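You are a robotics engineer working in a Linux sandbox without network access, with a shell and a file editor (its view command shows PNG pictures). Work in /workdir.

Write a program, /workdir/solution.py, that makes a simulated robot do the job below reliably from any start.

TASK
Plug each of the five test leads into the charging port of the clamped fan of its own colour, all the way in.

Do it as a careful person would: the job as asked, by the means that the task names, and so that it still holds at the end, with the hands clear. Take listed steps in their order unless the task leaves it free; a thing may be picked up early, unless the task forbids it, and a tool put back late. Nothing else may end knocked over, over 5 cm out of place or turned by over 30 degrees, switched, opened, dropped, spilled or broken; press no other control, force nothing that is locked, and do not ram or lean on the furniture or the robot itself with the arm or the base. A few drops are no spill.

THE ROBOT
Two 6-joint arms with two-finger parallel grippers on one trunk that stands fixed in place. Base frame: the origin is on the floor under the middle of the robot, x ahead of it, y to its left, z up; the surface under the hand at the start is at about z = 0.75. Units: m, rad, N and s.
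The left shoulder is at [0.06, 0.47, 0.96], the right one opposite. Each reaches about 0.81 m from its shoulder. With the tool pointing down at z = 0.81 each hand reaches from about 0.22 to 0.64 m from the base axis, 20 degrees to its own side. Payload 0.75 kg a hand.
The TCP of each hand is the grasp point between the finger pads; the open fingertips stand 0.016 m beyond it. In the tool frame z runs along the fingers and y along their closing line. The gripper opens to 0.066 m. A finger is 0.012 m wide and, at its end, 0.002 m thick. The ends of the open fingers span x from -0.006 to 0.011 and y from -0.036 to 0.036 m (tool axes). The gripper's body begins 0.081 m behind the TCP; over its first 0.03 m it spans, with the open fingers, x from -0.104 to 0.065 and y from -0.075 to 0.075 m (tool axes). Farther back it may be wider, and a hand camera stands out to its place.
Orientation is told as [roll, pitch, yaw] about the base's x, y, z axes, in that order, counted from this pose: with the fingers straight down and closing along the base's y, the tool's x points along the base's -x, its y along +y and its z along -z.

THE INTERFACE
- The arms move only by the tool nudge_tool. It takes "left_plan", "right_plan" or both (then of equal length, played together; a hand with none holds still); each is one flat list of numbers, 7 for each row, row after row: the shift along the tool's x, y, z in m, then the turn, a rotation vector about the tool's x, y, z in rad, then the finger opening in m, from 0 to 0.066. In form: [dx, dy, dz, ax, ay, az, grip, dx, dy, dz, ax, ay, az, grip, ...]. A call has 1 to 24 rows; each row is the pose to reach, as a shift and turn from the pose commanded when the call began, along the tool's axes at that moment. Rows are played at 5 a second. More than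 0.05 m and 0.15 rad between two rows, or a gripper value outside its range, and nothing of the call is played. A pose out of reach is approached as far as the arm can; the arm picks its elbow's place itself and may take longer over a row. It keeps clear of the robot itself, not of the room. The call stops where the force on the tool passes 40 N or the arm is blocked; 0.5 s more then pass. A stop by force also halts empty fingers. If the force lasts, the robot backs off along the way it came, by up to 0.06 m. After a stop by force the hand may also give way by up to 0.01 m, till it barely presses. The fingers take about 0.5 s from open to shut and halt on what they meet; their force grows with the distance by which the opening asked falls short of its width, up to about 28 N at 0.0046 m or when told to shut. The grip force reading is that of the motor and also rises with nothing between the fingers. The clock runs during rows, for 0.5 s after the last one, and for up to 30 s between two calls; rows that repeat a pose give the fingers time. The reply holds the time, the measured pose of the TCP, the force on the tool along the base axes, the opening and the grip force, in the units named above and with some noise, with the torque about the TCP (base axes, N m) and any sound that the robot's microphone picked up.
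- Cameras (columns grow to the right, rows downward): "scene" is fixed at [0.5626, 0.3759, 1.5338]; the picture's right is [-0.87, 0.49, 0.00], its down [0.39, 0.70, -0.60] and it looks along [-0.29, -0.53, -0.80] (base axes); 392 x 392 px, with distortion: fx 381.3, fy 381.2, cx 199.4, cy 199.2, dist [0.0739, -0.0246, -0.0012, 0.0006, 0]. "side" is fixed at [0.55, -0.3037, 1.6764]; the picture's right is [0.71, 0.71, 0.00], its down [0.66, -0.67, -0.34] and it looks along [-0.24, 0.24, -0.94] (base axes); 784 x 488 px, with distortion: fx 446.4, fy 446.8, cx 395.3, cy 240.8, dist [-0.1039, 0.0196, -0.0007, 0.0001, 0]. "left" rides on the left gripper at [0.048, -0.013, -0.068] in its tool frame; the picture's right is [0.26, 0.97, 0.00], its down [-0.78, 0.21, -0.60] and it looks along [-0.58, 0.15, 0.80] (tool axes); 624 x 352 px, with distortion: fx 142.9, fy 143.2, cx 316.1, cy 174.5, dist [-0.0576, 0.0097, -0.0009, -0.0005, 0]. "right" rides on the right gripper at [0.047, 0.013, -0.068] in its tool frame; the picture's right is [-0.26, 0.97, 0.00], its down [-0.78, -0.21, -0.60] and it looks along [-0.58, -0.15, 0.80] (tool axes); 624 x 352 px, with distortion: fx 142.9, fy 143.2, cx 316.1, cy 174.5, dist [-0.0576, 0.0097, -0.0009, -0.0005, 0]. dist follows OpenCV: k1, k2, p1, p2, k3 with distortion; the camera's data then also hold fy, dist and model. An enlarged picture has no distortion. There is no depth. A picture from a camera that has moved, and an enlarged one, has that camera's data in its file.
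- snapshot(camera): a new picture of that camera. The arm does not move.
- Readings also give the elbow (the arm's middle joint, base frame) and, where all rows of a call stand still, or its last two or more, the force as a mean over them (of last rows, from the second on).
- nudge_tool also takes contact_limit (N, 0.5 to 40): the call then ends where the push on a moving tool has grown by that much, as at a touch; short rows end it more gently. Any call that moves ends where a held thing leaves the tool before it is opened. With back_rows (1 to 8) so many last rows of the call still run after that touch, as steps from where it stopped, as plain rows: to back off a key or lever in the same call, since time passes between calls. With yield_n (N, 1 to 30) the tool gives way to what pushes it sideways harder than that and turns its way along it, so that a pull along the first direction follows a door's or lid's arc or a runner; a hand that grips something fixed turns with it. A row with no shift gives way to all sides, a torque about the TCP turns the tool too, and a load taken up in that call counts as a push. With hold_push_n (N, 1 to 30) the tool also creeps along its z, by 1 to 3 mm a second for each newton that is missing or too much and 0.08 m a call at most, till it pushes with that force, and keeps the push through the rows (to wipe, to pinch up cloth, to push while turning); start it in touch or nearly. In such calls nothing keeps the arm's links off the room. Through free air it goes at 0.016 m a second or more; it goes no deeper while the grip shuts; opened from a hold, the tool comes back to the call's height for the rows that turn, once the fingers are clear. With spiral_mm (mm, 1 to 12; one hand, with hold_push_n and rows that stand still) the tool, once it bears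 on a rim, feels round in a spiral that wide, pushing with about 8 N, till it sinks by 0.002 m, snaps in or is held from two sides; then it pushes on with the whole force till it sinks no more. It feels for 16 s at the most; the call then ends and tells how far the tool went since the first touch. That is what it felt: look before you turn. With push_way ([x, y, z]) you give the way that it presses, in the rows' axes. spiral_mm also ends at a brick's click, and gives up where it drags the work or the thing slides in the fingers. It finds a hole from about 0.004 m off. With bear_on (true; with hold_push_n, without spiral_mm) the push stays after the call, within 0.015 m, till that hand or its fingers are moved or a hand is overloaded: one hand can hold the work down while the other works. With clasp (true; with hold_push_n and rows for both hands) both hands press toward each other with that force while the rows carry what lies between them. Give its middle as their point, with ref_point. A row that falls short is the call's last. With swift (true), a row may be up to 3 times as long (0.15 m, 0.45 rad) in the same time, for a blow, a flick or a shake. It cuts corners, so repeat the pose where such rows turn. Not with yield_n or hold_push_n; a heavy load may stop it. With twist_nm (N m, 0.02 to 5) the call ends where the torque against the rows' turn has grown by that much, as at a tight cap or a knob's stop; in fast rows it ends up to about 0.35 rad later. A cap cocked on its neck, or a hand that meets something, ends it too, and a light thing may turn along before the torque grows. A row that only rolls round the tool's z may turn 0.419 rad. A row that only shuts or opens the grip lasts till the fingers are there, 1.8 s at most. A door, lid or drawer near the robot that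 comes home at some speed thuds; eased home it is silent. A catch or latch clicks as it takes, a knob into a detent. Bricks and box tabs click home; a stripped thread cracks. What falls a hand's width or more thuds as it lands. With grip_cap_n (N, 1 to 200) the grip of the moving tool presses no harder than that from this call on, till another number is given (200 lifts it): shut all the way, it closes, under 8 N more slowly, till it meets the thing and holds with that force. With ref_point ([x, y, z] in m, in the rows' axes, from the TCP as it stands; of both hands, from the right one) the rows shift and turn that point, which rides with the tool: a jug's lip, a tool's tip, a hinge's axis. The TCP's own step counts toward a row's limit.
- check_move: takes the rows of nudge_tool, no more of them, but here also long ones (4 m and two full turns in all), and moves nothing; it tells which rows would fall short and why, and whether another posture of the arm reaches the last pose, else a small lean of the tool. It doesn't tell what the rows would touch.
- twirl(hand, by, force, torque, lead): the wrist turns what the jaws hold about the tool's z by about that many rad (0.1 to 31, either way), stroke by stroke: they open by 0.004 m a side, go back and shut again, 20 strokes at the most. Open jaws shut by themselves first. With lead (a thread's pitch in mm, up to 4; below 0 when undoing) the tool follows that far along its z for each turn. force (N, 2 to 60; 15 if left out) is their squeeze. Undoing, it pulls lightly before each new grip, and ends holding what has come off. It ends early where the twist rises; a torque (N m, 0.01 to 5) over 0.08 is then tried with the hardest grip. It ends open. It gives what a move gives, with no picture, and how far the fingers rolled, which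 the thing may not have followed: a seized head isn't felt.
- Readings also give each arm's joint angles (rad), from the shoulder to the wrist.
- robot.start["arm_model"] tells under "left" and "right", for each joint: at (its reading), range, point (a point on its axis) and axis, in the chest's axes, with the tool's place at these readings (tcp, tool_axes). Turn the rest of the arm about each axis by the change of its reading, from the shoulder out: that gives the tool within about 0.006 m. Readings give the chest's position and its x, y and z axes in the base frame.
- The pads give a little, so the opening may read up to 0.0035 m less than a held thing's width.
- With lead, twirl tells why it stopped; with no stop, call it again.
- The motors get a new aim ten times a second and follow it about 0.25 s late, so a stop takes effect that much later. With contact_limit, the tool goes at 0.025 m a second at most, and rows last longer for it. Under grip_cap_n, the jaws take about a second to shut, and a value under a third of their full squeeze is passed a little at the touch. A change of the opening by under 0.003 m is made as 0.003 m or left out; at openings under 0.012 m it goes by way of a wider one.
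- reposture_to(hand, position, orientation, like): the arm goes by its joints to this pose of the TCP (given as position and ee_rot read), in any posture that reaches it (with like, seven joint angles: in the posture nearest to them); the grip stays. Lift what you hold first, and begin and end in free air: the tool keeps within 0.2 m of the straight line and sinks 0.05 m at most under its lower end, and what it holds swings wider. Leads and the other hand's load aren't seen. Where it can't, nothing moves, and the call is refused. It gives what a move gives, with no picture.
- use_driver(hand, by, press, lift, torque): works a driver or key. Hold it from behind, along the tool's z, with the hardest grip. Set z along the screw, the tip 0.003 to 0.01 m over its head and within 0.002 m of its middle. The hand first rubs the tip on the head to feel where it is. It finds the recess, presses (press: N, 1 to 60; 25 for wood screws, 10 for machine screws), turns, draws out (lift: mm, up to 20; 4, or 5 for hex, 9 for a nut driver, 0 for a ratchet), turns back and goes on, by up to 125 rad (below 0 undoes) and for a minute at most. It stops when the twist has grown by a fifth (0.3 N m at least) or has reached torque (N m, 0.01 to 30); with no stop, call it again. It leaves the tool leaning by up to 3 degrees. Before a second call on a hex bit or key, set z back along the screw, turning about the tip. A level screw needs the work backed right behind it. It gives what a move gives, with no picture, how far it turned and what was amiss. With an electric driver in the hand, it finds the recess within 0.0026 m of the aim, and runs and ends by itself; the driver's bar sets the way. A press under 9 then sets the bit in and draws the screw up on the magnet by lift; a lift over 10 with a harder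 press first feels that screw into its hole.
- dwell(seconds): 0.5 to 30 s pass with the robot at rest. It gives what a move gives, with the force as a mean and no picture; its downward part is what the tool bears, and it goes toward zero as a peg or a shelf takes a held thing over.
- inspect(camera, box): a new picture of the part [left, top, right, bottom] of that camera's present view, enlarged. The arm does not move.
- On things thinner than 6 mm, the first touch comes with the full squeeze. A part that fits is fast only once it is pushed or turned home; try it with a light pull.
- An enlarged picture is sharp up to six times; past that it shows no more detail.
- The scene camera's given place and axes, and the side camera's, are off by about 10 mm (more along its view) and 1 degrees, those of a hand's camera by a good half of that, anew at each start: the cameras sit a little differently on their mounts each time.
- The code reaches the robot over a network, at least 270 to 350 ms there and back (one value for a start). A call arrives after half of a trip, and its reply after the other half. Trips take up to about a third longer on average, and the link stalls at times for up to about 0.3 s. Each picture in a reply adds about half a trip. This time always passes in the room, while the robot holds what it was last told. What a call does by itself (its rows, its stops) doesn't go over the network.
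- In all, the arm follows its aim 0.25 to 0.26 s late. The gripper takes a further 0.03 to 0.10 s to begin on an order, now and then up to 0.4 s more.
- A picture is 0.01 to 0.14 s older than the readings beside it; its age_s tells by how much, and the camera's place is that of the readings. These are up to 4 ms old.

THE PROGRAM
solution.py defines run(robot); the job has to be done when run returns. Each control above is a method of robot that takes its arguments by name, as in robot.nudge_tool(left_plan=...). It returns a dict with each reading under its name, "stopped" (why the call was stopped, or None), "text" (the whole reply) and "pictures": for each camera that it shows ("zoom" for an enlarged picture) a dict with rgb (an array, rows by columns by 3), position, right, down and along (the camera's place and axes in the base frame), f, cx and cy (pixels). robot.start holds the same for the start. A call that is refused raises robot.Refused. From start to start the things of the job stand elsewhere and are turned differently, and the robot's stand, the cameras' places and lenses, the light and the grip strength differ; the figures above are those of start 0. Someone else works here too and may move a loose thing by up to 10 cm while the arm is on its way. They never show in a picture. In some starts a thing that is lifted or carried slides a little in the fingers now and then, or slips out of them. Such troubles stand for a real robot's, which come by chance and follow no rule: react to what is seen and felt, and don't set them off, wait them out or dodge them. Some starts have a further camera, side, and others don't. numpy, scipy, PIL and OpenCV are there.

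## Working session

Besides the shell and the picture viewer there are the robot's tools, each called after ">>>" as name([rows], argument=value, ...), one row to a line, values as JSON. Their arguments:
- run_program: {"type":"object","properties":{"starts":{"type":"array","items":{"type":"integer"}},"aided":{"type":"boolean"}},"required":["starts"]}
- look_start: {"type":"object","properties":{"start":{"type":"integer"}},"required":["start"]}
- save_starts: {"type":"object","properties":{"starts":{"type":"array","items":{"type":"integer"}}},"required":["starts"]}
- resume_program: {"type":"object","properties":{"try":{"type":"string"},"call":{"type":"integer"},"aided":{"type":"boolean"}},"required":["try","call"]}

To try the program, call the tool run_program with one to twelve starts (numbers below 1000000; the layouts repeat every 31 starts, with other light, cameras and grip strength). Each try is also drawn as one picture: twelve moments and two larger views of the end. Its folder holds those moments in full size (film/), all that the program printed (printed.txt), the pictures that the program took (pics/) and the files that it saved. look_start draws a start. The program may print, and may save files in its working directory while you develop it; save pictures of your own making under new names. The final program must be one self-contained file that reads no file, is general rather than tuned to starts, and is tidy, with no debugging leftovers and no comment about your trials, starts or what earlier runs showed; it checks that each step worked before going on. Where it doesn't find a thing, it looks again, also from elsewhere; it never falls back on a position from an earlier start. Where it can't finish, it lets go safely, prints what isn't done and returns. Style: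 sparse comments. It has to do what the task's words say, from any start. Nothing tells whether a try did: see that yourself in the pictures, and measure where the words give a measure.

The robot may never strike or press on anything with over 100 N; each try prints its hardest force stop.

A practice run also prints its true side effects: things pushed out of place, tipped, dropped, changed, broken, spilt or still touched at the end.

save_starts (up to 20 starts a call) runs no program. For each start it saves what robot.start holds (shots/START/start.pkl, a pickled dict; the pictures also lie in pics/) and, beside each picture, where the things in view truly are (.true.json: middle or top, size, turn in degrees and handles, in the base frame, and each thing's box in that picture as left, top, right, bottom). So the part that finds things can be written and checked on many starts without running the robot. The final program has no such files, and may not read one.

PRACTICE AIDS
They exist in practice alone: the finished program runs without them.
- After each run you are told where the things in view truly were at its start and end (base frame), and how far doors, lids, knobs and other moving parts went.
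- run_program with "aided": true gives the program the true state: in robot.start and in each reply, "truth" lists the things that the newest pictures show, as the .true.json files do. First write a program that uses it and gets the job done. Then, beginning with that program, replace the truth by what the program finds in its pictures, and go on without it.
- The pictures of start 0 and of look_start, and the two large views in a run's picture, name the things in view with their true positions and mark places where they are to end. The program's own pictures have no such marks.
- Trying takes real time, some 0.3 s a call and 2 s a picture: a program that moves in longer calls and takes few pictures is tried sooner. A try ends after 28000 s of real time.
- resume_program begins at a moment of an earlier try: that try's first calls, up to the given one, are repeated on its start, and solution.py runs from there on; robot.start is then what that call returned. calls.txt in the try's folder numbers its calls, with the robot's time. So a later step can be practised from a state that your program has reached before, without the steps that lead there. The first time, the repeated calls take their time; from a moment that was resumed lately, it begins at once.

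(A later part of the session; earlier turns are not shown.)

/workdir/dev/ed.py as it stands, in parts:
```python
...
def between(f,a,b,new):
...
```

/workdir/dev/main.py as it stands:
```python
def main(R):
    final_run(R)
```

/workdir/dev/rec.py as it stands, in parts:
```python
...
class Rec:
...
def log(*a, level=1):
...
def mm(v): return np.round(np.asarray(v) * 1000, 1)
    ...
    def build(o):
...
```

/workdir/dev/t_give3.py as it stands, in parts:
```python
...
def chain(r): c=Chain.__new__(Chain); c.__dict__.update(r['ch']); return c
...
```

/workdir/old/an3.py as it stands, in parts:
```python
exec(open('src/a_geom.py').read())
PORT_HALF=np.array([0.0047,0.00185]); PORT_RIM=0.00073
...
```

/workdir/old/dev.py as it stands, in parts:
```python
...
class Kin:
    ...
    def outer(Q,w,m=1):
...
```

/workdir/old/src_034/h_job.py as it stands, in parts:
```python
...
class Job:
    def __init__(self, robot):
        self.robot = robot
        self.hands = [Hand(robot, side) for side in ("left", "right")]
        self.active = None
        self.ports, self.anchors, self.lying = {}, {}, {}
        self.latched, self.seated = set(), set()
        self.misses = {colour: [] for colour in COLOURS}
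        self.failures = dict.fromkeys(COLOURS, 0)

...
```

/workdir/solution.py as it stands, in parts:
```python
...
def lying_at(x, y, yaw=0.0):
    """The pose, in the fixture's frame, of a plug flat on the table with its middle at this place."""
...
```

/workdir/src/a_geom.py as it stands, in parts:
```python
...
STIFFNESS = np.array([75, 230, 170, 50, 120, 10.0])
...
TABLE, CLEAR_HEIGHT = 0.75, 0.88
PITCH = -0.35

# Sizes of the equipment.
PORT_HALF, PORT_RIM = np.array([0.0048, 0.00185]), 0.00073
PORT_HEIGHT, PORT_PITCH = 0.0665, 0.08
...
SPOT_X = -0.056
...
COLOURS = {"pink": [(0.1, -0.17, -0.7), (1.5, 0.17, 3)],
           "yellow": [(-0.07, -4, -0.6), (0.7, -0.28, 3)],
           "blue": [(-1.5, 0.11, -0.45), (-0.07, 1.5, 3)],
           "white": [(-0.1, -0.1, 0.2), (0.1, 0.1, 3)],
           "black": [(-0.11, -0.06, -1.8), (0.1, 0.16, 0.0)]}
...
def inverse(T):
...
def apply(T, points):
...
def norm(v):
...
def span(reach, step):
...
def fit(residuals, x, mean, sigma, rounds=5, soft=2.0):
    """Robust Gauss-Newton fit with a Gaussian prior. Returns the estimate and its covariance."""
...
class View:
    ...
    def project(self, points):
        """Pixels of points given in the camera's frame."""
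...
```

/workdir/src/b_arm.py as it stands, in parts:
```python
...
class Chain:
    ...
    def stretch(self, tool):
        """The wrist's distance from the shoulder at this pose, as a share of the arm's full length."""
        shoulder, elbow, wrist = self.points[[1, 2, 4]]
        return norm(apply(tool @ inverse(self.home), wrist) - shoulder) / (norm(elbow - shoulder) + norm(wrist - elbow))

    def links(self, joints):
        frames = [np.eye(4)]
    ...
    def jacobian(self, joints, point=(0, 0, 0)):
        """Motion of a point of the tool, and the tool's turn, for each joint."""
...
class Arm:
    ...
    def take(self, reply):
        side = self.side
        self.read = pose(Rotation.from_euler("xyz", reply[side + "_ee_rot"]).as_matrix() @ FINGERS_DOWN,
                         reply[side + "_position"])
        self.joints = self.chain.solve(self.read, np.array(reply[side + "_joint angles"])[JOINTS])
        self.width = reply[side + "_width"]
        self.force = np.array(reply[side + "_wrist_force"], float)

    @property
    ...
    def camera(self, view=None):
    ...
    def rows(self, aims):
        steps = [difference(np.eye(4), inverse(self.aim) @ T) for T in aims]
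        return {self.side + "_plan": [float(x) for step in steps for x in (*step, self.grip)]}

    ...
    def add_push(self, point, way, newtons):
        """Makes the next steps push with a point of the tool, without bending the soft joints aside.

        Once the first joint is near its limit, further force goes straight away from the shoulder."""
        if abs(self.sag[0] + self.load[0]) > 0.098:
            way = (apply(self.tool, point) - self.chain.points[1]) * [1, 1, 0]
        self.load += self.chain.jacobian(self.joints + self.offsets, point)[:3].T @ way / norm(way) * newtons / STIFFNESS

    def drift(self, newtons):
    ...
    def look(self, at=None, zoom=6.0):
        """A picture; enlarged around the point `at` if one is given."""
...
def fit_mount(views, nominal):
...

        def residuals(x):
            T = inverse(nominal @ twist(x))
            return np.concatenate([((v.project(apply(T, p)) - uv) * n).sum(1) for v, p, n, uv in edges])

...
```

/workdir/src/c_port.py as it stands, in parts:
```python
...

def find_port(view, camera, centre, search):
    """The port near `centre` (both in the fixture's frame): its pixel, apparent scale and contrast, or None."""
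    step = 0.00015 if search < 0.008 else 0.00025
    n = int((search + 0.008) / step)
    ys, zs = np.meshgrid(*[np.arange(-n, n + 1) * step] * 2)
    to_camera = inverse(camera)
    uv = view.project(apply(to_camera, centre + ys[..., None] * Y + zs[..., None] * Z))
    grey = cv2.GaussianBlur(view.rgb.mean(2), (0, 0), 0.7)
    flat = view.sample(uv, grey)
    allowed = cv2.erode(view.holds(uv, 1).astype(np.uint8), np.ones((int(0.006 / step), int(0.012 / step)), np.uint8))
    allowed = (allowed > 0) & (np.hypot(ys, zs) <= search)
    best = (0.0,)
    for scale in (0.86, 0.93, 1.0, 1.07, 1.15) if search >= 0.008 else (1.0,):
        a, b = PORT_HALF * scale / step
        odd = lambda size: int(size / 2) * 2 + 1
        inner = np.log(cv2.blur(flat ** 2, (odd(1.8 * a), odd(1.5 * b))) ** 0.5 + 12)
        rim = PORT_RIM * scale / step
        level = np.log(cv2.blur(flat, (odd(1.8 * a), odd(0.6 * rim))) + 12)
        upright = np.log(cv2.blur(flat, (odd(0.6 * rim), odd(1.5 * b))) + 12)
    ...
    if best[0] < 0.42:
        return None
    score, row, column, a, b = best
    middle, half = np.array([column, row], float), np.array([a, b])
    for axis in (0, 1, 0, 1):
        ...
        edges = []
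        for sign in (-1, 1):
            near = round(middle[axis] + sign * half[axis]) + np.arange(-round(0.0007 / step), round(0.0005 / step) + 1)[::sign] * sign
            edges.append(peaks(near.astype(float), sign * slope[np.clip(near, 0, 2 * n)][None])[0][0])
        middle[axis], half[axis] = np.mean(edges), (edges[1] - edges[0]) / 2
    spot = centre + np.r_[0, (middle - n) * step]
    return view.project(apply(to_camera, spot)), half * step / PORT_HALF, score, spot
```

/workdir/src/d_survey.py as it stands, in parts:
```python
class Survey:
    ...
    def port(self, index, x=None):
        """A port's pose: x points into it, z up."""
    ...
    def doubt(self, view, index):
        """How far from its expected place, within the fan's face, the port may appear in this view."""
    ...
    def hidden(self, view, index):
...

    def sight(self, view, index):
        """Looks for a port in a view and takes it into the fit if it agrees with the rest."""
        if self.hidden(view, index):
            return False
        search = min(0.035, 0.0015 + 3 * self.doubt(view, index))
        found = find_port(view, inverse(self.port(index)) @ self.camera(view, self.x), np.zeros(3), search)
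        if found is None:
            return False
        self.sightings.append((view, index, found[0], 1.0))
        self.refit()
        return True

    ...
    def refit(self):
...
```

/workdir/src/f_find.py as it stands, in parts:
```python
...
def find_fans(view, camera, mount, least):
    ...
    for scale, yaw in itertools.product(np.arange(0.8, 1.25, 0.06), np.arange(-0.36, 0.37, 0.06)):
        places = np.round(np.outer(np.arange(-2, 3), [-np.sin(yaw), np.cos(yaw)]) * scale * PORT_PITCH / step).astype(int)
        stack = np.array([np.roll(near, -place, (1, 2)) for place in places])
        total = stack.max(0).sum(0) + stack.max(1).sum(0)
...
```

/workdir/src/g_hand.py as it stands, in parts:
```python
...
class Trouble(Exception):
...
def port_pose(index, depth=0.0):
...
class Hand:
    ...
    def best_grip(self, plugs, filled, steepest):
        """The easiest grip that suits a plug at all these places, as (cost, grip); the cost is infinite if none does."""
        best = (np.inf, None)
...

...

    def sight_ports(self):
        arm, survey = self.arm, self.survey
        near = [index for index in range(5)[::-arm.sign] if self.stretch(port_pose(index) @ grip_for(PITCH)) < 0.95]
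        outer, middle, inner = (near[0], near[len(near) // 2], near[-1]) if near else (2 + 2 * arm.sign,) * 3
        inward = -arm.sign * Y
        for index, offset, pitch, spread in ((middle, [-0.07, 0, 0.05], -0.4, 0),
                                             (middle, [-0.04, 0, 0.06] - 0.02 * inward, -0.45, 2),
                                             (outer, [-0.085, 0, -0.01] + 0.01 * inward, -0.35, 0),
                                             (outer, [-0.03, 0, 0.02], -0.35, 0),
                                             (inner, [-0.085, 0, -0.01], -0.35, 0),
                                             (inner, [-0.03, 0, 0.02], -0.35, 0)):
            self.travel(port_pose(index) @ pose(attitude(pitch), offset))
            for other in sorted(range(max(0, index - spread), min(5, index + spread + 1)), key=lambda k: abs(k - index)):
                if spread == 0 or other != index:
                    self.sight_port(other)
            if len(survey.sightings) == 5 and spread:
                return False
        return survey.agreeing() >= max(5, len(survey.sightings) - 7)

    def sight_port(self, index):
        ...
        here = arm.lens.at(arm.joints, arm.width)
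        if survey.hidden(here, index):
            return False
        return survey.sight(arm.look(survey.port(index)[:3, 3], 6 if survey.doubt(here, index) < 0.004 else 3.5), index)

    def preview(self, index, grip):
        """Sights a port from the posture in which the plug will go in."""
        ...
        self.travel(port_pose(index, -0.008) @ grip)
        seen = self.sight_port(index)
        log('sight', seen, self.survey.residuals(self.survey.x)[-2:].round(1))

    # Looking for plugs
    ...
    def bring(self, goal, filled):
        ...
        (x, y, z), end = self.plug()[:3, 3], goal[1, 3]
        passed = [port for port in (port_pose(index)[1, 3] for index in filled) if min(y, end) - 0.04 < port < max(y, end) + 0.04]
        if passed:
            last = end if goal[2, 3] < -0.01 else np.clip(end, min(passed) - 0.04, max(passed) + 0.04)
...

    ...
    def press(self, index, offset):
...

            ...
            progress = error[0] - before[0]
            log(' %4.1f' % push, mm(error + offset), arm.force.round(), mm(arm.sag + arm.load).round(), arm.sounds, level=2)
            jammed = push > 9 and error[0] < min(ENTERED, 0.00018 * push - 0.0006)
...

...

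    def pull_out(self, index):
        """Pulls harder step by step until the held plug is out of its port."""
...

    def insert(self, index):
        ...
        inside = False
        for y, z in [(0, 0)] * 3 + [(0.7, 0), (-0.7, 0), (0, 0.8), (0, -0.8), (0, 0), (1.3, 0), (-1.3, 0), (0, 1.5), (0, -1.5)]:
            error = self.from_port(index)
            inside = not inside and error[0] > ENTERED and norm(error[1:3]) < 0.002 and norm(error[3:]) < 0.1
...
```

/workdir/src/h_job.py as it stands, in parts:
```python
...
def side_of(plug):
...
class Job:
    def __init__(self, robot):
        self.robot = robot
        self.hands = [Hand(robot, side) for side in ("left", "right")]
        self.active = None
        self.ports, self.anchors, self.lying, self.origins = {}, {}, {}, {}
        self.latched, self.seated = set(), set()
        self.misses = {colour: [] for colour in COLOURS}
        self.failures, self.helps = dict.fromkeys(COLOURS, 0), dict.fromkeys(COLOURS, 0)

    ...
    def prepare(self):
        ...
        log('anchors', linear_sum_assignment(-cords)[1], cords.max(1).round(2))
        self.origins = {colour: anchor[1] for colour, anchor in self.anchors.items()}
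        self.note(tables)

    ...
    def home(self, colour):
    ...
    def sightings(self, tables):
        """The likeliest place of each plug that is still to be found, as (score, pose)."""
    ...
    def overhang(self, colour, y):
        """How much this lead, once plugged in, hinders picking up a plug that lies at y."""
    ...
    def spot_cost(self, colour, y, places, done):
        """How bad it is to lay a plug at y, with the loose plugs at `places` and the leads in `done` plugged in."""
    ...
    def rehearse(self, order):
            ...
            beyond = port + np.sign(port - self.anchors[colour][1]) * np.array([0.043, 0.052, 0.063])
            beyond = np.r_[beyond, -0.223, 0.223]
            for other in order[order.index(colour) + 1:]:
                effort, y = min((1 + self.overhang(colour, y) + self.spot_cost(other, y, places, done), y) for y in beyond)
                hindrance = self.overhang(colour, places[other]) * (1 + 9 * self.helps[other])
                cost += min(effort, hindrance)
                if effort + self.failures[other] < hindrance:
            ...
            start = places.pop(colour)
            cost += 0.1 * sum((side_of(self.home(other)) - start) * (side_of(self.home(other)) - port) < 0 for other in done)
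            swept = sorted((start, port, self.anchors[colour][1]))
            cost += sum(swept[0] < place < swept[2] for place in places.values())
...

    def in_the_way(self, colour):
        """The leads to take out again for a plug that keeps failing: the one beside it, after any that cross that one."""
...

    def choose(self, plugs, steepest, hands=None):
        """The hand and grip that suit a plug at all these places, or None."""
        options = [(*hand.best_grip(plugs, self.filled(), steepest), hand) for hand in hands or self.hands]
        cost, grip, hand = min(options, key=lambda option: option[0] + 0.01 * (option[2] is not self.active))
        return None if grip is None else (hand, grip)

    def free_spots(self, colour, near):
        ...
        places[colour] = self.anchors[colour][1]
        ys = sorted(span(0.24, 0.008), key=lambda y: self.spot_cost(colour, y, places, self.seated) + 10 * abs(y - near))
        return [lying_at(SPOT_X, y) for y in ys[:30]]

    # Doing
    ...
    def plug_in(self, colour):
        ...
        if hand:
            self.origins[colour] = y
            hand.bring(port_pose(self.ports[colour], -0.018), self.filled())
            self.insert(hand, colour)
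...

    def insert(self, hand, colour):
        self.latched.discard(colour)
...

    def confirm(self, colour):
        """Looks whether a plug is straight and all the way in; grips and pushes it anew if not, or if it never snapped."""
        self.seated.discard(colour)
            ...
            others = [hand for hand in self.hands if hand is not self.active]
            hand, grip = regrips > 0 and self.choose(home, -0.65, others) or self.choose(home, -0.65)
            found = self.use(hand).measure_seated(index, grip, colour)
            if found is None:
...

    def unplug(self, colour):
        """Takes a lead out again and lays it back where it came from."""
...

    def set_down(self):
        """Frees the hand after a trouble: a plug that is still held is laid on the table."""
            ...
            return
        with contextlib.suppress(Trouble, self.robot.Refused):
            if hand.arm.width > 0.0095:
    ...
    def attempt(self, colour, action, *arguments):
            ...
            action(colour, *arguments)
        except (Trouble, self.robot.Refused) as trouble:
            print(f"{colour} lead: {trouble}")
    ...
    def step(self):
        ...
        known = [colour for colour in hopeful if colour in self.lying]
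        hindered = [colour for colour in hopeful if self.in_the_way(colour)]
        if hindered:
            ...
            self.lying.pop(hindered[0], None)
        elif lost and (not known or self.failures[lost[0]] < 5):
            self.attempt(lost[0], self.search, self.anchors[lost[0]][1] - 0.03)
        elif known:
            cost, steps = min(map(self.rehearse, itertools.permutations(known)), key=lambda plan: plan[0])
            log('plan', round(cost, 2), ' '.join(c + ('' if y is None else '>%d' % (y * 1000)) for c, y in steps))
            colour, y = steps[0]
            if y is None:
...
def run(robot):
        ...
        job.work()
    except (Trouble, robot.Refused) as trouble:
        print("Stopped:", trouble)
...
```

```bash
cd /workdir; ./brief.sh 039 | cut -c1-260 | awk '/^== /{p=($2=="039_start35")} p' | head -120; ls runs/039_start35 | head; cat runs/039_start35/printed.txt | tail -30
```

```text
== 039_start35
F[(0.99)] left 8/8 F[(0.99)] right 8/8 
62:yellow r0.35 mv L0.97 P(-0,0,1 w11.2) H0.88 
84:blue r0.55 in L0.97 P(-1,0,1 w11.2) H0.87 
  100 TROUBLE injected drop blue port 0 
  102 TROUBLE blue the hand was stopped while carrying 
108:blue r0.35 in L0.97 P(-1,2,2 w11.2) H0.8 H0.83 OK(7.1,-0.1,-0.0) Sbl0.88/0.6 
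149:white r0.35 in L0.96 P(0,0,2 w11.2) H0.69 H0.87 OK(7.2,-0.7,0.2) Swh0.89/0.5 
188:pink l0.35 mv L0.84 P(-0,0,0 w11.2) H0.62 
211:black l0.35 in L0.88 P(1,-1,2 w11.2) H0.82 H0.78 OK(8.0,1.0,-0.5) Sbl0.86/0.9 
250:pink l0.45 in L0.93 P(-0,-0,1 w11.2) H0.76 
  266 TROUBLE injected drop pink over 0.5 
  268 TROUBLE pink the hand was stopped while carrying 
274:yellow r0.55 in L0.97 P(-0,-1,1 w11.2) H0.82 H0.8 OK(7.7,-0.1,0.0) Sye0.95/0.7 
313:pink l0.35 in L0.98 P(0,-0,1 w11.2) H0.76 
  330 ! carry heard: pop
 H0.6 OK(7.0,0.4,0.2) Spi0.91/0.3 Spi0.89/0.3 Sbl0.3/-5.7 Sbl0.31/-4.9 Sye0.9/1.0 Swh0.92/0.2 Sbl0.92/0.5 
374:black l0.45 in L0.76 
380:black l0.45 in L0.48 P(-1,0,0 w7.3) 
  399 TROUBLE black the fingers did not close on the plug 
401:black l0.45 in L0.85 
407:black l0.35 in L0.82 P(0,-2,-0 w0.0) 
  428 TROUBLE black the fingers did not close on the plug 
430:black l0.35 in L0.77 P(1,-1,3 w11.4) H0.55 
  446 ! carry heard: pop
 H0.49 OK(7.3,0.7,-0.2) Sbl0.64/-0.3 Spi0.37/-5.4 Spi0.35/-4.7 Sbl0.72/-0.3 Sye0.93/0.8 Swh0.92/0.5 Sbl0.87/0.6 
  494 TROUBLE pink the plug is out of reach 
  508 TROUBLE pink the plug is out of reach 
  522 TROUBLE unplug black Sbl0.69/-0.2 P(-0,0,1 w11.6) 
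  538 ! steer heard: pop
 H0.53 
  558 TROUBLE pink the plug is out of reach 
571:pink l0.75 mv 
  572 ! travel left hand out of reach, approached as far as the arm can: row 9 (row 9: the arm can't take that pose 
 
  573 ! travel left hand out of reach, approached as far as the arm can: row 1 (row 1: the arm can't take that pose 
 
  574 ! travel left hand out of reach, approached as far as the arm can: row 1 (row 1: the arm can't take that pose 
 
  575 ! travel left hand out of reach, approached as far as the arm can: row 1 (row 1: the arm can't take that pose 
 
  576 ! travel left hand out of reach, approached as far as the arm can: row 1 (row 1: the arm can't take that pose 
 
  577 ! travel left hand out of reach, approached as far as the arm can: row 1 (row 1: the arm can't take that pose 
 
  578 ! travel left hand out of reach, approached as far as the arm can: row 1 (row 1: the arm can't take that pose 
 
  579 ! travel left hand out of reach, approached as far as the arm can: row 1 (row 1: the arm can't take that pose 
 
  580 ! travel left hand out of reach, approached as far as the arm can: row 1 (row 1: the arm can't take that pose 
 L0.68 
581:black l0.35 in 
  582 ! travel left hand out of reach, approached as far as the arm can: row 2 (row 2: the arm can't take that pose 
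 L0.85 P(-1,-1,2 w11.4) H0.57 H0.64 OK(7.4,0.4,-0.3) Sbl0.81/0.1 
620:pink l0.65 in 
  624 ! travel left hand out of reach, approached as far as the arm can: row 5 (row 5: the arm can't take that pose 
 L0.08 L0.16 
  629 ! travel left hand out of reach, approached as far as the arm can: row 6 (row 6: joint 6 at its end (1 is at t
 
  630 ! travel left hand out of reach, approached as far as the arm can: row 1 (row 1: joint 6 at its end (1 is at t
 
  631 ! travel left hand out of reach, approached as far as the arm can: row 1 (row 1: joint 6 at its end (1 is at t
 
  632 ! travel left hand out of reach, approached as far as the arm can: row 1 (row 1: joint 6 at its end (1 is at t
 
  633 ! travel left hand out of reach, approached as far as the arm can: row 1 (row 1: joint 6 at its end (1 is at t
 
  634 ! travel left hand out of reach, approached as far as the arm can: row 1 (row 1: joint 6 at its end (1 is at t
 
  635 ! travel left hand out of reach, approached as far as the arm can: row 1 (row 1: joint 6 at its end (1 is at t
 
  636 ! travel left hand out of reach, approached as far as the arm can: row 1 (row 1: joint 6 at its end (1 is at t
 
  637 ! travel left hand out of reach, approached as far as the arm can: row 1 (row 1: joint 6 at its end (1 is at t
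 
  638 ! travel left hand out of reach, approached as far as the arm can: row 1 (row 1: joint 6 at its end (1 is at t
 
639:pink l0.65 in 
  640 ! travel left hand out of reach, approached as far as the arm can: row 2 (row 2: joint 6 at its end (1 is at t
 
  641 ! travel left hand out of reach, approached as far as the arm can: row 1 (row 1: joint 6 at its end (1 is at t
 
  642 ! travel left hand out of reach, approached as far as the arm can: row 1 (row 1: joint 6 at its end (1 is at t
 
  643 ! travel left hand out of reach, approached as far as the arm can: row 1 (row 1: joint 6 at its end (1 is at t
 
  644 ! travel left hand out of reach, approached as far as the arm can: row 1 (row 1: joint 6 at its end (1 is at t
 
  645 ! travel left hand out of reach, approached as far as the arm can: row 1 (row 1: joint 6 at its end (1 is at t
 
  646 ! travel left hand out of reach, approached as far as the arm can: row 1 (row 1: joint 6 at its end (1 is at t
 
  647 ! travel left hand out of reach, approached as far as the arm can: row 1 (row 1: joint 6 at its end (1 is at t
 
  648 ! travel left hand out of reach, approached as far as the arm can: row 1 (row 1: joint 6 at its end (1 is at t
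 
  649 ! travel left hand out of reach, approached as far as the arm can: row 1 (row 1: joint 6 at its end (1 is at t
 
  650 ! travel left hand out of reach, approached as far as the arm can: row 1 (row 1: joint 6 at its end (1 is at t
 
  652 ! travel left hand out of reach, approached as far as the arm can: row 2 (row 2: joint 6 at its end (1 is at t
 
  653 ! travel left hand out of reach, approached as far as the arm can: row 1 (row 1: joint 6 at its end (1 is at t
 
  654 ! travel left hand out of reach, approached as far as the arm can: row 1 (row 1: joint 6 at its end (1 is at t
 
  655 ! travel left hand out of reach, approached as far as the arm can: row 1 (row 1: joint 6 at its end (1 is at t
 
  656 ! travel left hand out of reach, approached as far as the arm can: row 1 (row 1: joint 6 at its end (1 is at t
 
  657 ! travel left hand out of reach, approached as far as the arm can: row 1 (row 1: joint 6 at its end (1 is at t
 
  658 ! travel left hand out of reach, approached as far as the arm can: row 1 (row 1: joint 6 at its end (1 is at t
 
  659 ! travel left hand out of reach, approached as far as the arm can: row 1 (row 1: joint 6 at its end (1 is at t
 
  660 ! travel left hand out of reach, approached as far as the arm can: row 1 (row 1: joint 6 at its end (1 is at t
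 
  661 ! travel left hand out of reach, approached as far as the arm can: row 1 (row 1: joint 6 at its end (1 is at t
 
calls.txt
film
film.png
full.txt
log.pkl
pics
printed.txt
solution.py
plan 0
blue lead: the hand was stopped while carrying
pink lead: the hand was stopped while carrying
black lead: the fingers did not close on the plug
black lead: the fingers did not close on the plug
pink lead: the plug is out of reach
pink lead: the plug is out of reach
pink lead: the plug is out of reach
pink lead: the plug is out of reach
pink lead: the plug is out of reach
black lead: the hand was stopped
black lead: the plug is out of reach
black lead: the hand was stopped
black lead: the plug is out of reach
black lead: the plug is out of reach
black lead: the plug is out of reach
black lead: the hand was stopped
pink lead: the fingers did not close on the plug
pink lead: the plug is out of reach
pink lead: the fingers did not close on the plug
Not plugged in: pink, black
```

```bash
cd /workdir; for s in 35 41 40; do echo "== $s"; grep -E "seen|lying|TROUBLE|TAKE|pop|stopped" runs/039_start$s/full.txt | awk -F']' '{n=substr($1,2)+0; if (n>250) print}' | cut -c1-110 | head -70; done
```

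```text
== 35
[256] lying 0.93 [-46.2  17.4  -0.6] [ 0.01 -0.01 -0.39]
[266] TROUBLE injected drop pink over 0.5
[268] TROUBLE pink the hand was stopped while carrying
[274]   seen pink 1.0 [-54.  78.] 0.0
[274] TAKE yellow right pitch 0.55 to [6.5 0.  0. ]
[281] lying 0.97 [ -47.7 -219.9   -0.1] [-0.   -0.   -0.48]
[313] TAKE pink left pitch 0.35 to [  6.5 160.    0. ]
[320] lying 0.98 [-52.8  79.6  -0.2] [-0.    0.03  0.03]
[330]    ! carry heard: pop
[374]   seen black 0.84 [-39. 138.] 0.2
[374] TAKE black left pitch 0.45 to [ 6.5 80.   0. ]
[380] lying 0.76 [-41.9 143.    3.9] [ 1.37  0.16 -0.01]
[380] TAKE black left pitch 0.45 to [ 6.5 80.   0. ]
[386] lying 0.48 [-41.9 143.1   5.4] [0.32 0.33 0.04]
[399] TROUBLE black the fingers did not close on the plug
[401]   seen black 0.81 [-46.5 148.5] -0.2
[401] TAKE black left pitch 0.45 to [ 6.5 80.   0. ]
[407] lying 0.85 [-51.4 150.7   1.6] [ 0.96 -0.03 -0.12]
[407] TAKE black left pitch 0.35 to [ 6.5 80.   0. ]
[413] lying 0.82 [-49.9 150.8   1.5] [ 1.19 -0.03 -0.24]
[428] TROUBLE black the fingers did not close on the plug
[430]   seen black 0.97 [-46.5 174. ] -0.2
[430] TAKE black left pitch 0.35 to [ 6.5 80.   0. ]
[436] lying 0.77 [-46.3 173.4   1.2] [ 0.34 -0.01 -0.12]
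[446]    ! carry heard: pop
[494]   seen pink 0.99 [25.5 99. ] -1.37
[494] TROUBLE pink the plug is out of reach
[508]   seen pink 0.85 [27. 78.] -1.37
[508] TROUBLE pink the plug is out of reach
[522]   seen pink 0.77 [ 21.  112.5] -0.39
[522] TROUBLE unplug black
[538]    ! steer heard: pop
[555]   seen black 0.97 [-57.  154.5] -0.2
[558]   seen pink 0.93 [  3. 120.] -0.98
[558] TROUBLE pink the plug is out of reach
[571]   seen pink 0.73 [-22.5 150. ] -0.79
[571] TAKE pink left pitch 0.75 to [-37.5 223.  -62.2]
[581] lying 0.68 [-30.6 158.4   3. ] [-1.13  0.18 -0.58]
[581] TAKE black left pitch 0.35 to [ 6.5 80.   0. ]
[588] lying 0.85 [-56.9 153.9   1.5] [ 0.5  -0.03 -0.11]
[620] TAKE pink left pitch 0.65 to [  6.5 160.    0. ]
[626] lying 0.08 [-24.  145.1  18.7] [ 1.02  0.57 -0.96]
[628] lying 0.16 [-22.6 146.1  18.8] [ 0.92  0.63 -0.69]
[639]   seen pink 0.87 [-21.  112.5] 0.0
[639] TAKE pink left pitch 0.65 to [  6.5 160.    0. ]
[665] lying 0.43 [ -3.6 111.7   8.3] [ 0.92 -0.22  2.8 ]
[665] TROUBLE pink the plug is out of reach
[715]   seen pink 0.55 [-15. 111.] 0.0
[715] TAKE pink left pitch 0.65 to [  6.5 160.    0. ]
[743] lying 0.5 [ -0.2 108.4   5.6] [-0.56  0.17 -0.27]
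[743] TROUBLE pink the plug is out of reach
[791]   seen pink 0.62 [ 19.5 102. ] -0.2
[791] TROUBLE unplug black
[863] TROUBLE black the hand was stopped
[905]   seen black 0.47 [-7.5 -1.5] -0.39
[905] TROUBLE unplug yellow
[928]    ! steer heard: pop
[948]   seen yellow 1.0 [ -55.5 -222. ] 0.0
[999]   seen black 0.63 [19.5  4.5] 0.39
[999] TROUBLE black the plug is out of reach
[1049]   seen black 0.51 [ 34.5 255. ] 0.0
[1049] TAKE yellow right pitch 0.35 to [6.5 0.  0. ]
[1063] lying 0.94 [ -53.5 -221.6    2.3] [-0.01  0.23  0.03]
[1096] TAKE black left pitch 0.35 to [ 6.5 80.   0. ]
[1128] lying 0.01 [ 48.7 257.    0.1] [ 0.   -0.    0.06]
[1137] lying 0.08 [ 20.5 256.1   5.1] [-1.23  0.17 -3.11]
[1190]   seen black 0.46 [  6.  256.5] 0.0
[1190] TAKE black left pitch 0.35 to [ 6.5 80.   0. ]
[1212] lying 0.0 [ -8.6 245.7   0. ] [ 0.    0.   -3.13]
[1218] lying 0.05 [-11.5 250.1  -0. ] [ 0.    0.   -3.14]
== 41
[251] lying 0.97 [-57.3  18.2  -0.8] [ 0.01 -0.01  0.2 ]
[283] TAKE yellow right pitch 0.45 to [6.5 0.  0. ]
[290] lying 0.98 [ -54.  -223.7   -0.2] [ 0.   -0.   -0.13]
[300] TROUBLE injected drop yellow over 0.8
[302] TROUBLE yellow the hand was stopped while carrying
[308]   seen yellow 0.99 [-64.5 -88.5] -0.59
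[308] TAKE yellow left pitch 0.35 to [6.5 0.  0. ]
[315] lying 0.94 [-61.4 -88.1  -1.3] [ 0.13 -0.01 -0.63]
[326]    ! carry heard: pop
[382]   seen white 0.76 [ -3.  -19.5] 0.98
[382] TROUBLE white the plug is out of reach
[396]   seen white 0.57 [ -3.  -19.5] 1.18
[396] TROUBLE white the plug is out of reach
[416] TROUBLE white the plug was not found
[431]   seen white 0.78 [ -3. -21.] 0.98
[431] TROUBLE unplug yellow
[446]    ! steer heard: pop
[465]   seen yellow 0.84 [-60. -75.] 0.39
[468]   seen white 0.9 [ -7.5 -24. ] 0.98
[468] TAKE yellow right pitch 0.35 to [ -37.5 -223.   -62.2]
[472] lying 0.92 [-63.1 -76.5   2.8] [0.75 0.   0.08]
[472] TAKE yellow right pitch 0.35 to [ -37.5 -223.   -62.2]
[474] lying 0.92 [-61.9 -76.5   2.9] [0.73 0.01 0.07]
[494]   seen yellow 1.0 [ -66.  -190.5] 0.2
[494] TROUBLE white the plug is out of reach
[498]   seen white 0.91 [ -1.5 -64.5] 1.18
[498] TROUBLE white the plug is out of reach
[498] TAKE yellow right pitch 0.55 to [6.5 0.  0. ]
[505] lying 0.88 [ -61.1 -190.3    2.7] [ 0.61 -0.    0.26]
[505] TAKE yellow right pitch 0.45 to [6.5 0.  0. ]
[511] lying 0.91 [ -61.6 -187.6    4.3] [0.63 0.   0.26]
[690]   seen white 0.96 [ 13.5 -46.5] 1.18
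[690] TROUBLE white the plug is out of reach
[705]   seen white 0.68 [ 13.5 -46.5] 1.18
[705] TROUBLE unplug blue
[720]    ! steer heard: pop
[739]   seen blue 0.94 [ -48.  -121.5] -0.39
[739] TROUBLE unplug yellow
[750]    pull [7.3 2.3 0.1] heard: snapheard: pop
[751]    pull [7.2 2.3 0.2] heard: snapheard: pop
[752]    pull [7.  2.2 0.3] heard: snapheard: pop
[753]    ! steer heard: pop
[773]   seen yellow 1.0 [ -60. -174.] 0.2
[773] TAKE yellow right pitch 0.45 to [6.5 0.  0. ]
[779] lying 0.92 [ -58.2 -175.4    2.3] [ 0.63 -0.01  0.21]
[779] TAKE yellow right pitch 0.35 to [6.5 0.  0. ]
[793] lying 0.92 [ -58.5 -175.2    2.1] [ 0.65 -0.01  0.21]
[842] TAKE blue right pitch 0.35 to [   6.5 -160.     0. ]
[849] lying 0.48 [ -34.1 -140.5   12.8] [ 0.42  0.74 -1.  ]
[849] TAKE blue right pitch 0.65 to [   6.5 -160.     0. ]
[854] lying 0.42 [ -27.8 -144.3   18.2] [ 0.98  0.76 -0.44]
[856] lying 0.39 [ -27.5 -145.2   17.7] [ 1.03  0.73 -0.42]
[858]   seen blue 1.0 [ -24. -150.] 0.0
[858] TAKE blue right pitch 0.35 to [   6.5 -160.     0. ]
[863] lying 0.93 [ -23.6 -148.2   -0.2] [0.   0.01 0.03]
[910]   seen white 0.67 [ 12.  -46.5] 1.18
[910] TROUBLE white the plug is out of reach
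[930] TROUBLE white the plug was not found
[934]   seen white 0.97 [ 13.5 -46.5] 1.18
[934] TROUBLE white the plug is out of reach
== 40
[252] lying 0.92 [-50.1  19.3  -0.7] [ 0.01  0.   -0.43]
[288] TAKE yellow right pitch 0.35 to [6.5 0.  0. ]
[295] lying 0.95 [ -50.5 -220.1   -0.7] [-0.01  0.   -0.51]
[305] TROUBLE injected drop yellow over 0.45
[307] TROUBLE yellow the hand was stopped while carrying
[316]   seen yellow 0.99 [ -51. -147.] -0.59
[316] TAKE yellow right pitch 0.65 to [6.5 0.  0. ]
[322] lying 0.43 [ -43.1 -160.3    5.2] [-0.29  0.34 -0.76]
[332] TROUBLE yellow the fingers did not close on the plug
[334]   seen yellow 0.99 [ -27.  -133.5] 0.39
[334] TAKE yellow right pitch 0.75 to [ -37.5 -216.   -62.2]
[336] lying 0.68 [ -25.8 -131.7    1.6] [-0.    0.07  0.21]
[346]    ! carry heard: pop, thud stops so far: 1, the hardest at 40 N stopped in row 19 (right hand): the for
[346] TROUBLE yellow the hand was stopped while carrying
[352]   seen yellow 1.0 [ -37.5 -153. ] 0.59
[352] TROUBLE unplug white
[363]    pull [ 7.  -0.4 -0. ] heard: snapheard: pop, thudheard: thud
[364]    pull [ 6.9 -0.3  0. ] heard: snapheard: pop, thudheard: thud
[365]    pull [ 5.4 -0.2  0.2] heard: snapheard: pop, thudheard: thud
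[366]    ! steer heard: pop stops so far: 1, the hardest at 40 N
[384]   seen white 0.98 [-54.  -40.5] -0.2
[384] TROUBLE unplug blue
[392]   seen blue 0.96 [ -19.5 -208.5] 0.0
[395]   seen yellow 1.0 [ -37.5 -151.5] 0.59
[395] TAKE white right pitch 0.35 to [  6.5 -80.    0. ]
[401] lying 0.96 [-53.5 -40.1   0.1] [ 0.    0.   -0.07]
[433] TAKE yellow right pitch 0.35 to [6.5 0.  0. ]
[439] lying 0.94 [ -35.3 -150.7    0.9] [0.4  0.01 0.57]
[472] TAKE blue right pitch 0.35 to [   6.5 -160.     0. ]
[478] lying 0.66 [ -16.3 -199.1   -0.3] [-0.01 -0.03 -2.74]
[478] TROUBLE blue the plug is out of reach
[481]   seen blue 0.99 [ -16.5 -201. ] 0.39
[481] TAKE blue right pitch 0.35 to [   6.5 -160.     0. ]
[487] lying 0.68 [ -16.3 -199.1   -0.3] [-0.06 -0.04 -2.74]
[487] TROUBLE blue the plug is out of reach
[490]   seen blue 0.99 [ -16.5 -201. ] 0.39
[490] TAKE blue right pitch 0.35 to [   6.5 -160.     0. ]
[496] lying 0.67 [ -16.3 -199.    -0.3] [-0.07 -0.04 -2.74]
[496] TROUBLE blue the plug is out of reach
[499]   seen blue 0.99 [ -16.5 -201. ] 0.39
[499] TAKE blue right pitch 0.35 to [   6.5 -160.     0. ]
[505] lying 0.66 [ -15.9 -199.1   -0.6] [-0.08 -0.03 -2.74]
[505] TROUBLE blue the plug is out of reach
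[508]   seen blue 0.99 [ -16.5 -201. ] 0.39
[508] TAKE blue right pitch 0.35 to [   6.5 -160.     0. ]
[514] lying 0.66 [ -16.3 -199.2   -0.4] [-0.06 -0.04 -2.74]
[514] TROUBLE blue the plug is out of reach
[517]   seen blue 0.99 [ -16.5 -201. ] 0.39
[517] TAKE blue right pitch 0.35 to [   6.5 -160.     0. ]
[523] lying 0.69 [ -16.2 -199.    -0.5] [-0.07 -0.04 -2.74]
[523] TROUBLE blue the plug is out of reach
[526]   seen blue 0.99 [ -16.5 -201. ] 0.39
[526] TAKE blue right pitch 0.35 to [   6.5 -160.     0. ]
[532] lying 0.68 [ -15.5 -199.    -1.1] [-0.1  -0.02 -2.73]
[532] TROUBLE blue the plug is out of reach
[535]   seen blue 0.99 [ -16.5 -201. ] 0.39
[535] TAKE blue right pitch 0.35 to [   6.5 -160.     0. ]
[541] lying 0.69 [ -15.9 -198.9   -0.6] [-0.08 -0.03 -2.74]
[541] TROUBLE blue the plug is out of reach
[544]   seen blue 0.99 [ -16.5 -201. ] 0.39
[544] TAKE blue right pitch 0.35 to [   6.5 -160.     0. ]
[550] lying 0.66 [ -15.8 -198.8   -1.1] [-0.1  -0.03 -2.73]
[550] TROUBLE blue the plug is out of reach
```

```bash
cd /workdir; cat dev/t_drop.py; cat dev/ed.py; cat show.py; ls dev
```

```text
from dev.common import *
import re
for run in allruns(*sys.argv[1:]):
    L=load(run); print('==',run); lines=open(f'runs/{run}/full.txt').read().split('\n'); on=0
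    for l in lines:
        if not l: continue
        n=int(l[1:l.index(']')]); t=l.split('] ',1)[1]
        if 'injected' in t:
            col=t.split()[3]; on=9; e=next(e for e in L[n+3:] if tru(e['r'].get('truth'),col+' plug') and e['name']=='inspect'); tt=tru(e['r']['truth'],col+' plug')
            print('\n',n,t[17:],'-> true',mm(np.array(tt['centre'])-origin(run)).round(),tt['yaw']+90,tt.get('tilt'),end=' | ')
        elif on and re.match(r' *(seen|lying|TROUBLE|pick|push|!)',t) and 'carrying' not in t:
            print(n,re.sub(r' +',' ',t).replace('the plug is ','')[:52],end='; '); on-=1
            if t.startswith('push True'): on=0
    print()
def sub(f,a,b):
    f='/workdir/src/'+f; s=open(f).read(); assert s.count(a)==1,(f,a,s.count(a)); open(f,'w').write(s.replace(a,b))
def between(f,a,b,new):
    f='/workdir/src/'+f; s=open(f).read(); i=s.index(a); j=s.index(b,i) if b else len(s); open(f,'w').write(s[:i]+new+s[j:])
import sys,pickle,cv2,numpy as np
from mont import mont
def load(run): return pickle.load(open(f'/workdir/runs/{run}/log.pkl','rb'))
if __name__=='__main__':
    L=load(sys.argv[1]); cols=int(sys.argv[2]); sc=float(sys.argv[3]); sel=sys.argv[4:]
    if 'kind' in L[0]: L=[(i,e['tag'],e['cam']) for i,e in enumerate([e for e in L if e['kind']=='pic'])]
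    else: L=[(i,e['tag'],next(iter(e['r']['pictures'].values()))) for i,e in enumerate(L) if e['name'] in ('inspect','snapshot')]
    ims=[]
    for i,tag,c in L:
        if sel and str(i) not in sel and not any(s==tag or (s.endswith('*') and str(tag).startswith(s[:-1])) for s in sel): continue
        im=cv2.cvtColor(np.ascontiguousarray(c['rgb']),cv2.COLOR_RGB2BGR)
        cv2.putText(im,f"{i} {tag}",(4,int(16/min(sc,1))),0,0.5/min(sc,1),(0,255,255),1 if sc>.6 else 2); ims.append(im)
    mont(ims,'v/a.png',cols,sc)
common.py
drop.py
e1.py
e2.py
e3.py
e4.py
e5.py
e6.py
e7.py
e8.py
ed.py
emb.py
main.py
mkres.py
rec.py
replay.py
t_bias.py
t_black.py
t_block.py
t_cast.py
t_cast2.py
t_close.py
t_col.py
t_crop.py
t_drift.py
t_drop.py
t_fans.py
t_geo.py
t_give.py
t_give2.py
t_give3.py
t_held.py
t_j.py
t_joint.py
t_joint2.py
t_joint3.py
t_joint4.py
t_joint5.py
t_joint6.py
t_k.py
t_k2.py
t_lead.py
t_ly.py
t_lying.py
t_map.py
t_mount.py
t_ov.py
t_pale.py
t_push.py
t_scan.py
t_seat.py
t_sign.py
t_slide.py
t_steer.py
t_tip.py
t_x.py
```

```bash
cd /workdir; cp -r src old/src_039; python3 - <<'P'
from dev.ed import *
H='h_job.py'; G='g_hand.py'
sub(H,"self.ports, self.anchors, self.lying, self.origins = {}, {}, {}, {}","self.ports, self.anchors, self.lying = {}, {}, {}")
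sub(H,"self.failures, self.helps = dict.fromkeys(COLOURS, 0), dict.fromkeys(COLOURS, 0)","self.failures = dict.fromkeys(COLOURS, 0)")
sub(H,"        self.origins = {colour: anchor[1] for colour, anchor in self.anchors.items()}\n","")
sub(H,"            beyond = np.r_[beyond, -0.223, 0.223]\n","")
sub(H,"self.overhang(colour, places[other]) * (1 + 9 * self.helps[other])","self.overhang(colour, places[other])")
between(H,"    def in_the_way(","    def choose(","")
sub(H,"            self.origins[colour] = y\n","")
between(H,"    def unplug(","    def set_down(","")
between(H,"        hindered = [","        elif known:","""        if lost and (not known or self.failures[lost[0]] < 5):
            self.attempt(lost[0], self.search, self.anchors[lost[0]][1] - 0.03)
""")
between(G,"    def pull_out(","    def insert(","")
P
awk 'length>120 && $1 !~ /^log\(/ {print FILENAME": "FNR": "length}' src/*.py; grep -n "log(" src/*.py | grep -v "np.log" | cut -c1-60 | wc -l; python3 -m pyflakes --version 2>/dev/null; python3 --version
```

```text
src/b_arm.py: 138: 121
src/c_port.py: 38: 134
src/f_find.py: 59: 122
src/g_hand.py: 88: 121
src/g_hand.py: 149: 121
src/g_hand.py: 276: 130
src/g_hand.py: 342: 128
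src/h_job.py: 116: 123
src/h_job.py: 123: 125
src/h_job.py: 140: 121
src/h_job.py: 197: 123
17
Python 3.13.15
```

```bash
cd /workdir; python3 - <<'P'
from dev.ed import *
H='h_job.py'; G='g_hand.py'
sub('b_arm.py',"""        self.load += self.chain.jacobian(self.joints + self.offsets, point)[:3].T @ way / norm(way) * newtons / STIFFNESS
""","""        torques = self.chain.jacobian(self.joints + self.offsets, point)[:3].T @ way / norm(way) * newtons
        self.load += torques / STIFFNESS
""")
sub('b_arm.py',"""        shoulder, elbow, wrist = self.points[[1, 2, 4]]
        return norm(apply(tool @ inverse(self.home), wrist) - shoulder) / (norm(elbow - shoulder) + norm(wrist - elbow))
""","""        shoulder, elbow, wrist = self.points[[1, 2, 4]]
        length = norm(elbow - shoulder) + norm(wrist - elbow)
        return norm(apply(tool @ inverse(self.home), wrist) - shoulder) / length
""")
sub('b_arm.py',"""        self.force = np.array(reply[side + "_wrist_force"], float)
""","")
sub(G,"mm(error + offset), arm.force.round(), ","mm(error + offset), ")
sub('c_port.py',"""            near = round(middle[axis] + sign * half[axis]) + np.arange(-round(0.0007 / step), round(0.0005 / step) + 1)[::sign] * sign
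""","""            around = sign * np.arange(-round(0.0007 / step), round(0.0005 / step) + 1)[::sign]
            near = round(middle[axis] + sign * half[axis]) + around
""")
sub('c_port.py',"""its pixel, apparent scale and contrast, or None.\"\"\"""","""its pixel, or None.\"\"\"""")
sub('c_port.py',"""    spot = centre + np.r_[0, (middle - n) * step]
    return view.project(apply(to_camera, spot)), half * step / PORT_HALF, score, spot
""","""    return view.project(apply(to_camera, np.r_[0, (middle - n) * step]))
""")
sub('c_port.py','''def find_port(view, camera, centre, search):
    """The port near `centre` (both in the fixture's frame): its pixel, or None."""
''','''def odd(size):
    return int(size / 2) * 2 + 1


def find_port(view, camera, search):
    """The pixel of a port, or None. The camera's pose is relative to where the port is expected."""
''')
sub('c_port.py',"centre + ys[..., None] * Y","ys[..., None] * Y")
sub('c_port.py',"        odd = lambda size: int(size / 2) * 2 + 1\n","")
sub('c_port.py',"    score, row, column, a, b = best\n","    row, column, a, b = best[1:]\n")
sub('d_survey.py',"self.camera(view, self.x), np.zeros(3), search)","self.camera(view, self.x), search)")
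sub('d_survey.py',"(view, index, found[0], 1.0)","(view, index, found, 1.0)")
sub('f_find.py',"""        places = np.round(np.outer(np.arange(-2, 3), [-np.sin(yaw), np.cos(yaw)]) * scale * PORT_PITCH / step).astype(int)
""","""        gap = np.array([-np.sin(yaw), np.cos(yaw)]) * scale * PORT_PITCH / step
        places = np.round(np.outer(np.arange(-2, 3), gap)).astype(int)
""")
sub(G,'''"""The easiest grip that suits a plug at all these places, as (cost, grip); the cost is infinite if none does."""''',
      '''"""The easiest grip that suits a plug at all these places, as (cost, grip); (inf, None) if none does."""''')
sub(G,"""        return survey.sight(arm.look(survey.port(index)[:3, 3], 6 if survey.doubt(here, index) < 0.004 else 3.5), index)
""" if 0 else """        return survey.sight(arm.look(survey.port(index)[:3, 3], 6 if survey.doubt(here, index) < 0.004 else 3.5), index)
""","""        zoom = 6 if survey.doubt(here, index) < 0.004 else 3.5
        survey.sight(arm.look(survey.port(index)[:3, 3], zoom), index)
""")
sub(G,"""        if survey.hidden(here, index):
            return False
        zoom = 6 if survey.doubt(here, index) < 0.004 else 3.5
        survey.sight(arm.look(survey.port(index)[:3, 3], zoom), index)
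""","""        if not survey.hidden(here, index):
            zoom = 6 if survey.doubt(here, index) < 0.004 else 3.5
            survey.sight(arm.look(survey.port(index)[:3, 3], zoom), index)
""")
sub(G,"""        seen = self.sight_port(index)
        log('sight', seen, self.survey.residuals(self.survey.x)[-2:].round(1))
""","""        self.sight_port(index)
        log('sight', np.allclose(self.survey.sightings[-1][0].joints, self.arm.joints, atol=.003), self.survey.residuals(self.survey.x)[-2:].round(1))
""")
between('d_survey.py',"    def sight(","    def residuals(",'''    def sight(self, view, index):
        """Looks for a port in a view and takes it into the fit."""
        if not self.hidden(view, index):
            search = min(0.035, 0.0015 + 3 * self.doubt(view, index))
            found = find_port(view, inverse(self.port(index)) @ self.camera(view, self.x), search)
            if found is not None:
                self.sightings.append((view, index, found, 1.0))
                self.refit()

''')
sub(G,"""            for other in sorted(range(max(0, index - spread), min(5, index + spread + 1)), key=lambda k: abs(k - index)):
                if spread == 0 or other != index:
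                    self.sight_port(other)
            if len(survey.sightings) == 5 and spread:
                return False
""","""            for other in steps:
                if index + other in range(5):
                    self.sight_port(index + other)
            if len(steps) > 1 and len(survey.sightings) == 5:
                return False
""".replace("for other in steps","for step in steps").replace("index + other","index + step"))
sub(G,"""        for index, offset, pitch, spread in ((middle, [-0.07, 0, 0.05], -0.4, 0),
                                             (middle, [-0.04, 0, 0.06] - 0.02 * inward, -0.45, 2),
                                             (outer, [-0.085, 0, -0.01] + 0.01 * inward, -0.35, 0),
                                             (outer, [-0.03, 0, 0.02], -0.35, 0),
                                             (inner, [-0.085, 0, -0.01], -0.35, 0),
                                             (inner, [-0.03, 0, 0.02], -0.35, 0)):
""","""        for index, offset, pitch, steps in ((middle, [-0.07, 0, 0.05], -0.4, [0]),
                                            (middle, [-0.04, 0, 0.06] - 0.02 * inward, -0.45, [-1, 1, -2, 2]),
                                            (outer, [-0.085, 0, -0.01] + 0.01 * inward, -0.35, [0]),
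                                            (outer, [-0.03, 0, 0.02], -0.35, [0]),
                                            (inner, [-0.085, 0, -0.01], -0.35, [0]),
                                            (inner, [-0.03, 0, 0.02], -0.35, [0])):
""")
sub(G,"""    def sight_ports(self):
""","""    def sight_ports(self):
        \"\"\"Sights the ports from several postures. True if the sightings agree.\"\"\"
""")
sub(G,"""        passed = [port for port in (port_pose(index)[1, 3] for index in filled) if min(y, end) - 0.04 < port < max(y, end) + 0.04]
""","""        ports = [port_pose(index)[1, 3] for index in filled]
        passed = [port for port in ports if min(y, end) - 0.04 < port < max(y, end) + 0.04]
""")
sub(G,"""        for y, z in [(0, 0)] * 3 + [(0.7, 0), (-0.7, 0), (0, 0.8), (0, -0.8), (0, 0), (1.3, 0), (-1.3, 0), (0, 1.5), (0, -1.5)]:
""","""        for y, z in AIMS:
""")
sub('a_geom.py',"""PITCH = -0.35
""","""PITCH = -0.35
# Where to aim at a port, try after try, in mm to the left of and above its middle.
AIMS = [(0, 0)] * 3 + [(0.7, 0), (-0.7, 0), (0, 0.8), (0, -0.8), (0, 0), (1.3, 0), (-1.3, 0), (0, 1.5), (0, -1.5)]
""")
sub(H,"""                effort, y = min((1 + self.overhang(colour, y) + self.spot_cost(other, y, places, done), y) for y in beyond)
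""","""                effort, y = min((1 + self.overhang(colour, y) + self.spot_cost(other, y, places, done), y)
                                for y in beyond)
""")
sub(H,"""            cost += 0.1 * sum((side_of(self.home(other)) - start) * (side_of(self.home(other)) - port) < 0 for other in done)
""","""            cost += 0.1 * sum(min(start, port) < side_of(self.home(other)) < max(start, port) for other in done)
""")
sub(H,"""        ys = sorted(span(0.24, 0.008), key=lambda y: self.spot_cost(colour, y, places, self.seated) + 10 * abs(y - near))
        return [lying_at(SPOT_X, y) for y in ys[:30]]
""","""        costs = [(self.spot_cost(colour, y, places, self.seated) + 10 * abs(y - near), y) for y in span(0.24, 0.008)]
        return [lying_at(SPOT_X, y) for _, y in sorted(costs)[:30]]
""")
sub(H,'''"""Looks whether a plug is straight and all the way in; grips and pushes it anew if not, or if it never snapped."""''',
      '''"""Looks whether a plug is straight and all the way in; pushes it anew if not, or if it never snapped."""''')
sub(H,"""            hand, grip = regrips > 0 and self.choose(home, -0.65, others) or self.choose(home, -0.65)
""","""            choice = regrips > 0 and self.choose(home, -0.65, others) or self.choose(home, -0.65)
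            if choice is None:
                raise Trouble("the port is out of reach")
            hand, grip = choice
""")
sub(H,"""            cost, steps = min(map(self.rehearse, itertools.permutations(known)), key=lambda plan: plan[0])
            log('plan', round(cost, 2), ' '.join(c + ('' if y is None else '>%d' % (y * 1000)) for c, y in steps))
""","""            steps = min(map(self.rehearse, itertools.permutations(known)), key=lambda plan: plan[0])[1]
            log('plan', ' '.join(c + ('' if y is None else '>%d' % (y * 1000)) for c, y in steps))
""")
P
awk 'length>120 && $1 !~ /^log\(/ {print FILENAME": "FNR": "length}' src/*.py
cat > build.sh <<'E'
#!/bin/bash
# usage: build.sh [dev/exp.py]  -> solution.py   (no argument: final build, log lines stripped)
cd /workdir
if [ -z "$1" ]; then cat src/*.py | grep -vE '^\s*log\(' > solution.py; else cat src/*.py dev/rec.py "$@" > solution.py; fi
python3 -m py_compile solution.py
E
./build.sh; wc -l solution.py; grep -n "mm(\|[^.]log(" solution.py
cat > dev/lint.py <<'E'
import ast,sys,collections,re
s=open('/workdir/solution.py').read(); t=ast.parse(s)
names=collections.Counter(re.findall(r'[A-Za-z_]\w*',s))
for n in ast.walk(t):
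    if isinstance(n,(ast.FunctionDef,ast.ClassDef)) and names[n.name]<2: print('unused def',n.name)
    if isinstance(n,ast.FunctionDef):
        st={x.id for x in ast.walk(n) if isinstance(x,ast.Name) and isinstance(x.ctx,ast.Store)}|{a.arg for a in n.args.args}
        ld={x.id for x in ast.walk(n) if isinstance(x,ast.Name) and isinstance(x.ctx,ast.Load)}
        if st-ld-{'_','self'}: print(n.name,'unused',st-ld-{'_','self'})
for n in t.body:
    if isinstance(n,ast.Assign):
        for x in ast.walk(n):
            if isinstance(x,ast.Name) and isinstance(x.ctx,ast.Store) and names[x.id]<2: print('unused const',x.id)
attrs=collections.defaultdict(set)
for n in ast.walk(t):
    if isinstance(n,ast.Attribute): attrs[n.attr].add(type(n.ctx).__name__)
print('write-only attrs',[a for a,c in attrs.items() if c=={'Store'}])
print('long',[i+1 for i,l in enumerate(s.split('\n')) if len(l)>120])
E
python3 dev/lint.py
```

```text
1508 solution.py
unused def run
choose unused {'cost'}
write-only attrs []
long []
```

```bash
cd /workdir; python3 - <<'P'
from dev.ed import *
H='h_job.py'
sub(H,"        cost, grip, hand = min(options,","        _, grip, hand = min(options,")
sub(H,"        self.robot = robot\n        self.hands","        self.troubles = (Trouble, robot.Refused, ValueError, cv2.error)\n        self.hands")
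sub(H,"with contextlib.suppress(Trouble, self.robot.Refused):","with contextlib.suppress(*self.troubles):")
sub(H,"except (Trouble, self.robot.Refused) as trouble:","except self.troubles as trouble:")
sub(H,"except (Trouble, robot.Refused) as trouble:","except job.troubles as trouble:")
P
grep -n "self.robot" src/h_job.py; ./build.sh; python3 dev/lint.py; ./build.sh dev/main.py
```

```text
unused def run
write-only attrs []
long []
```

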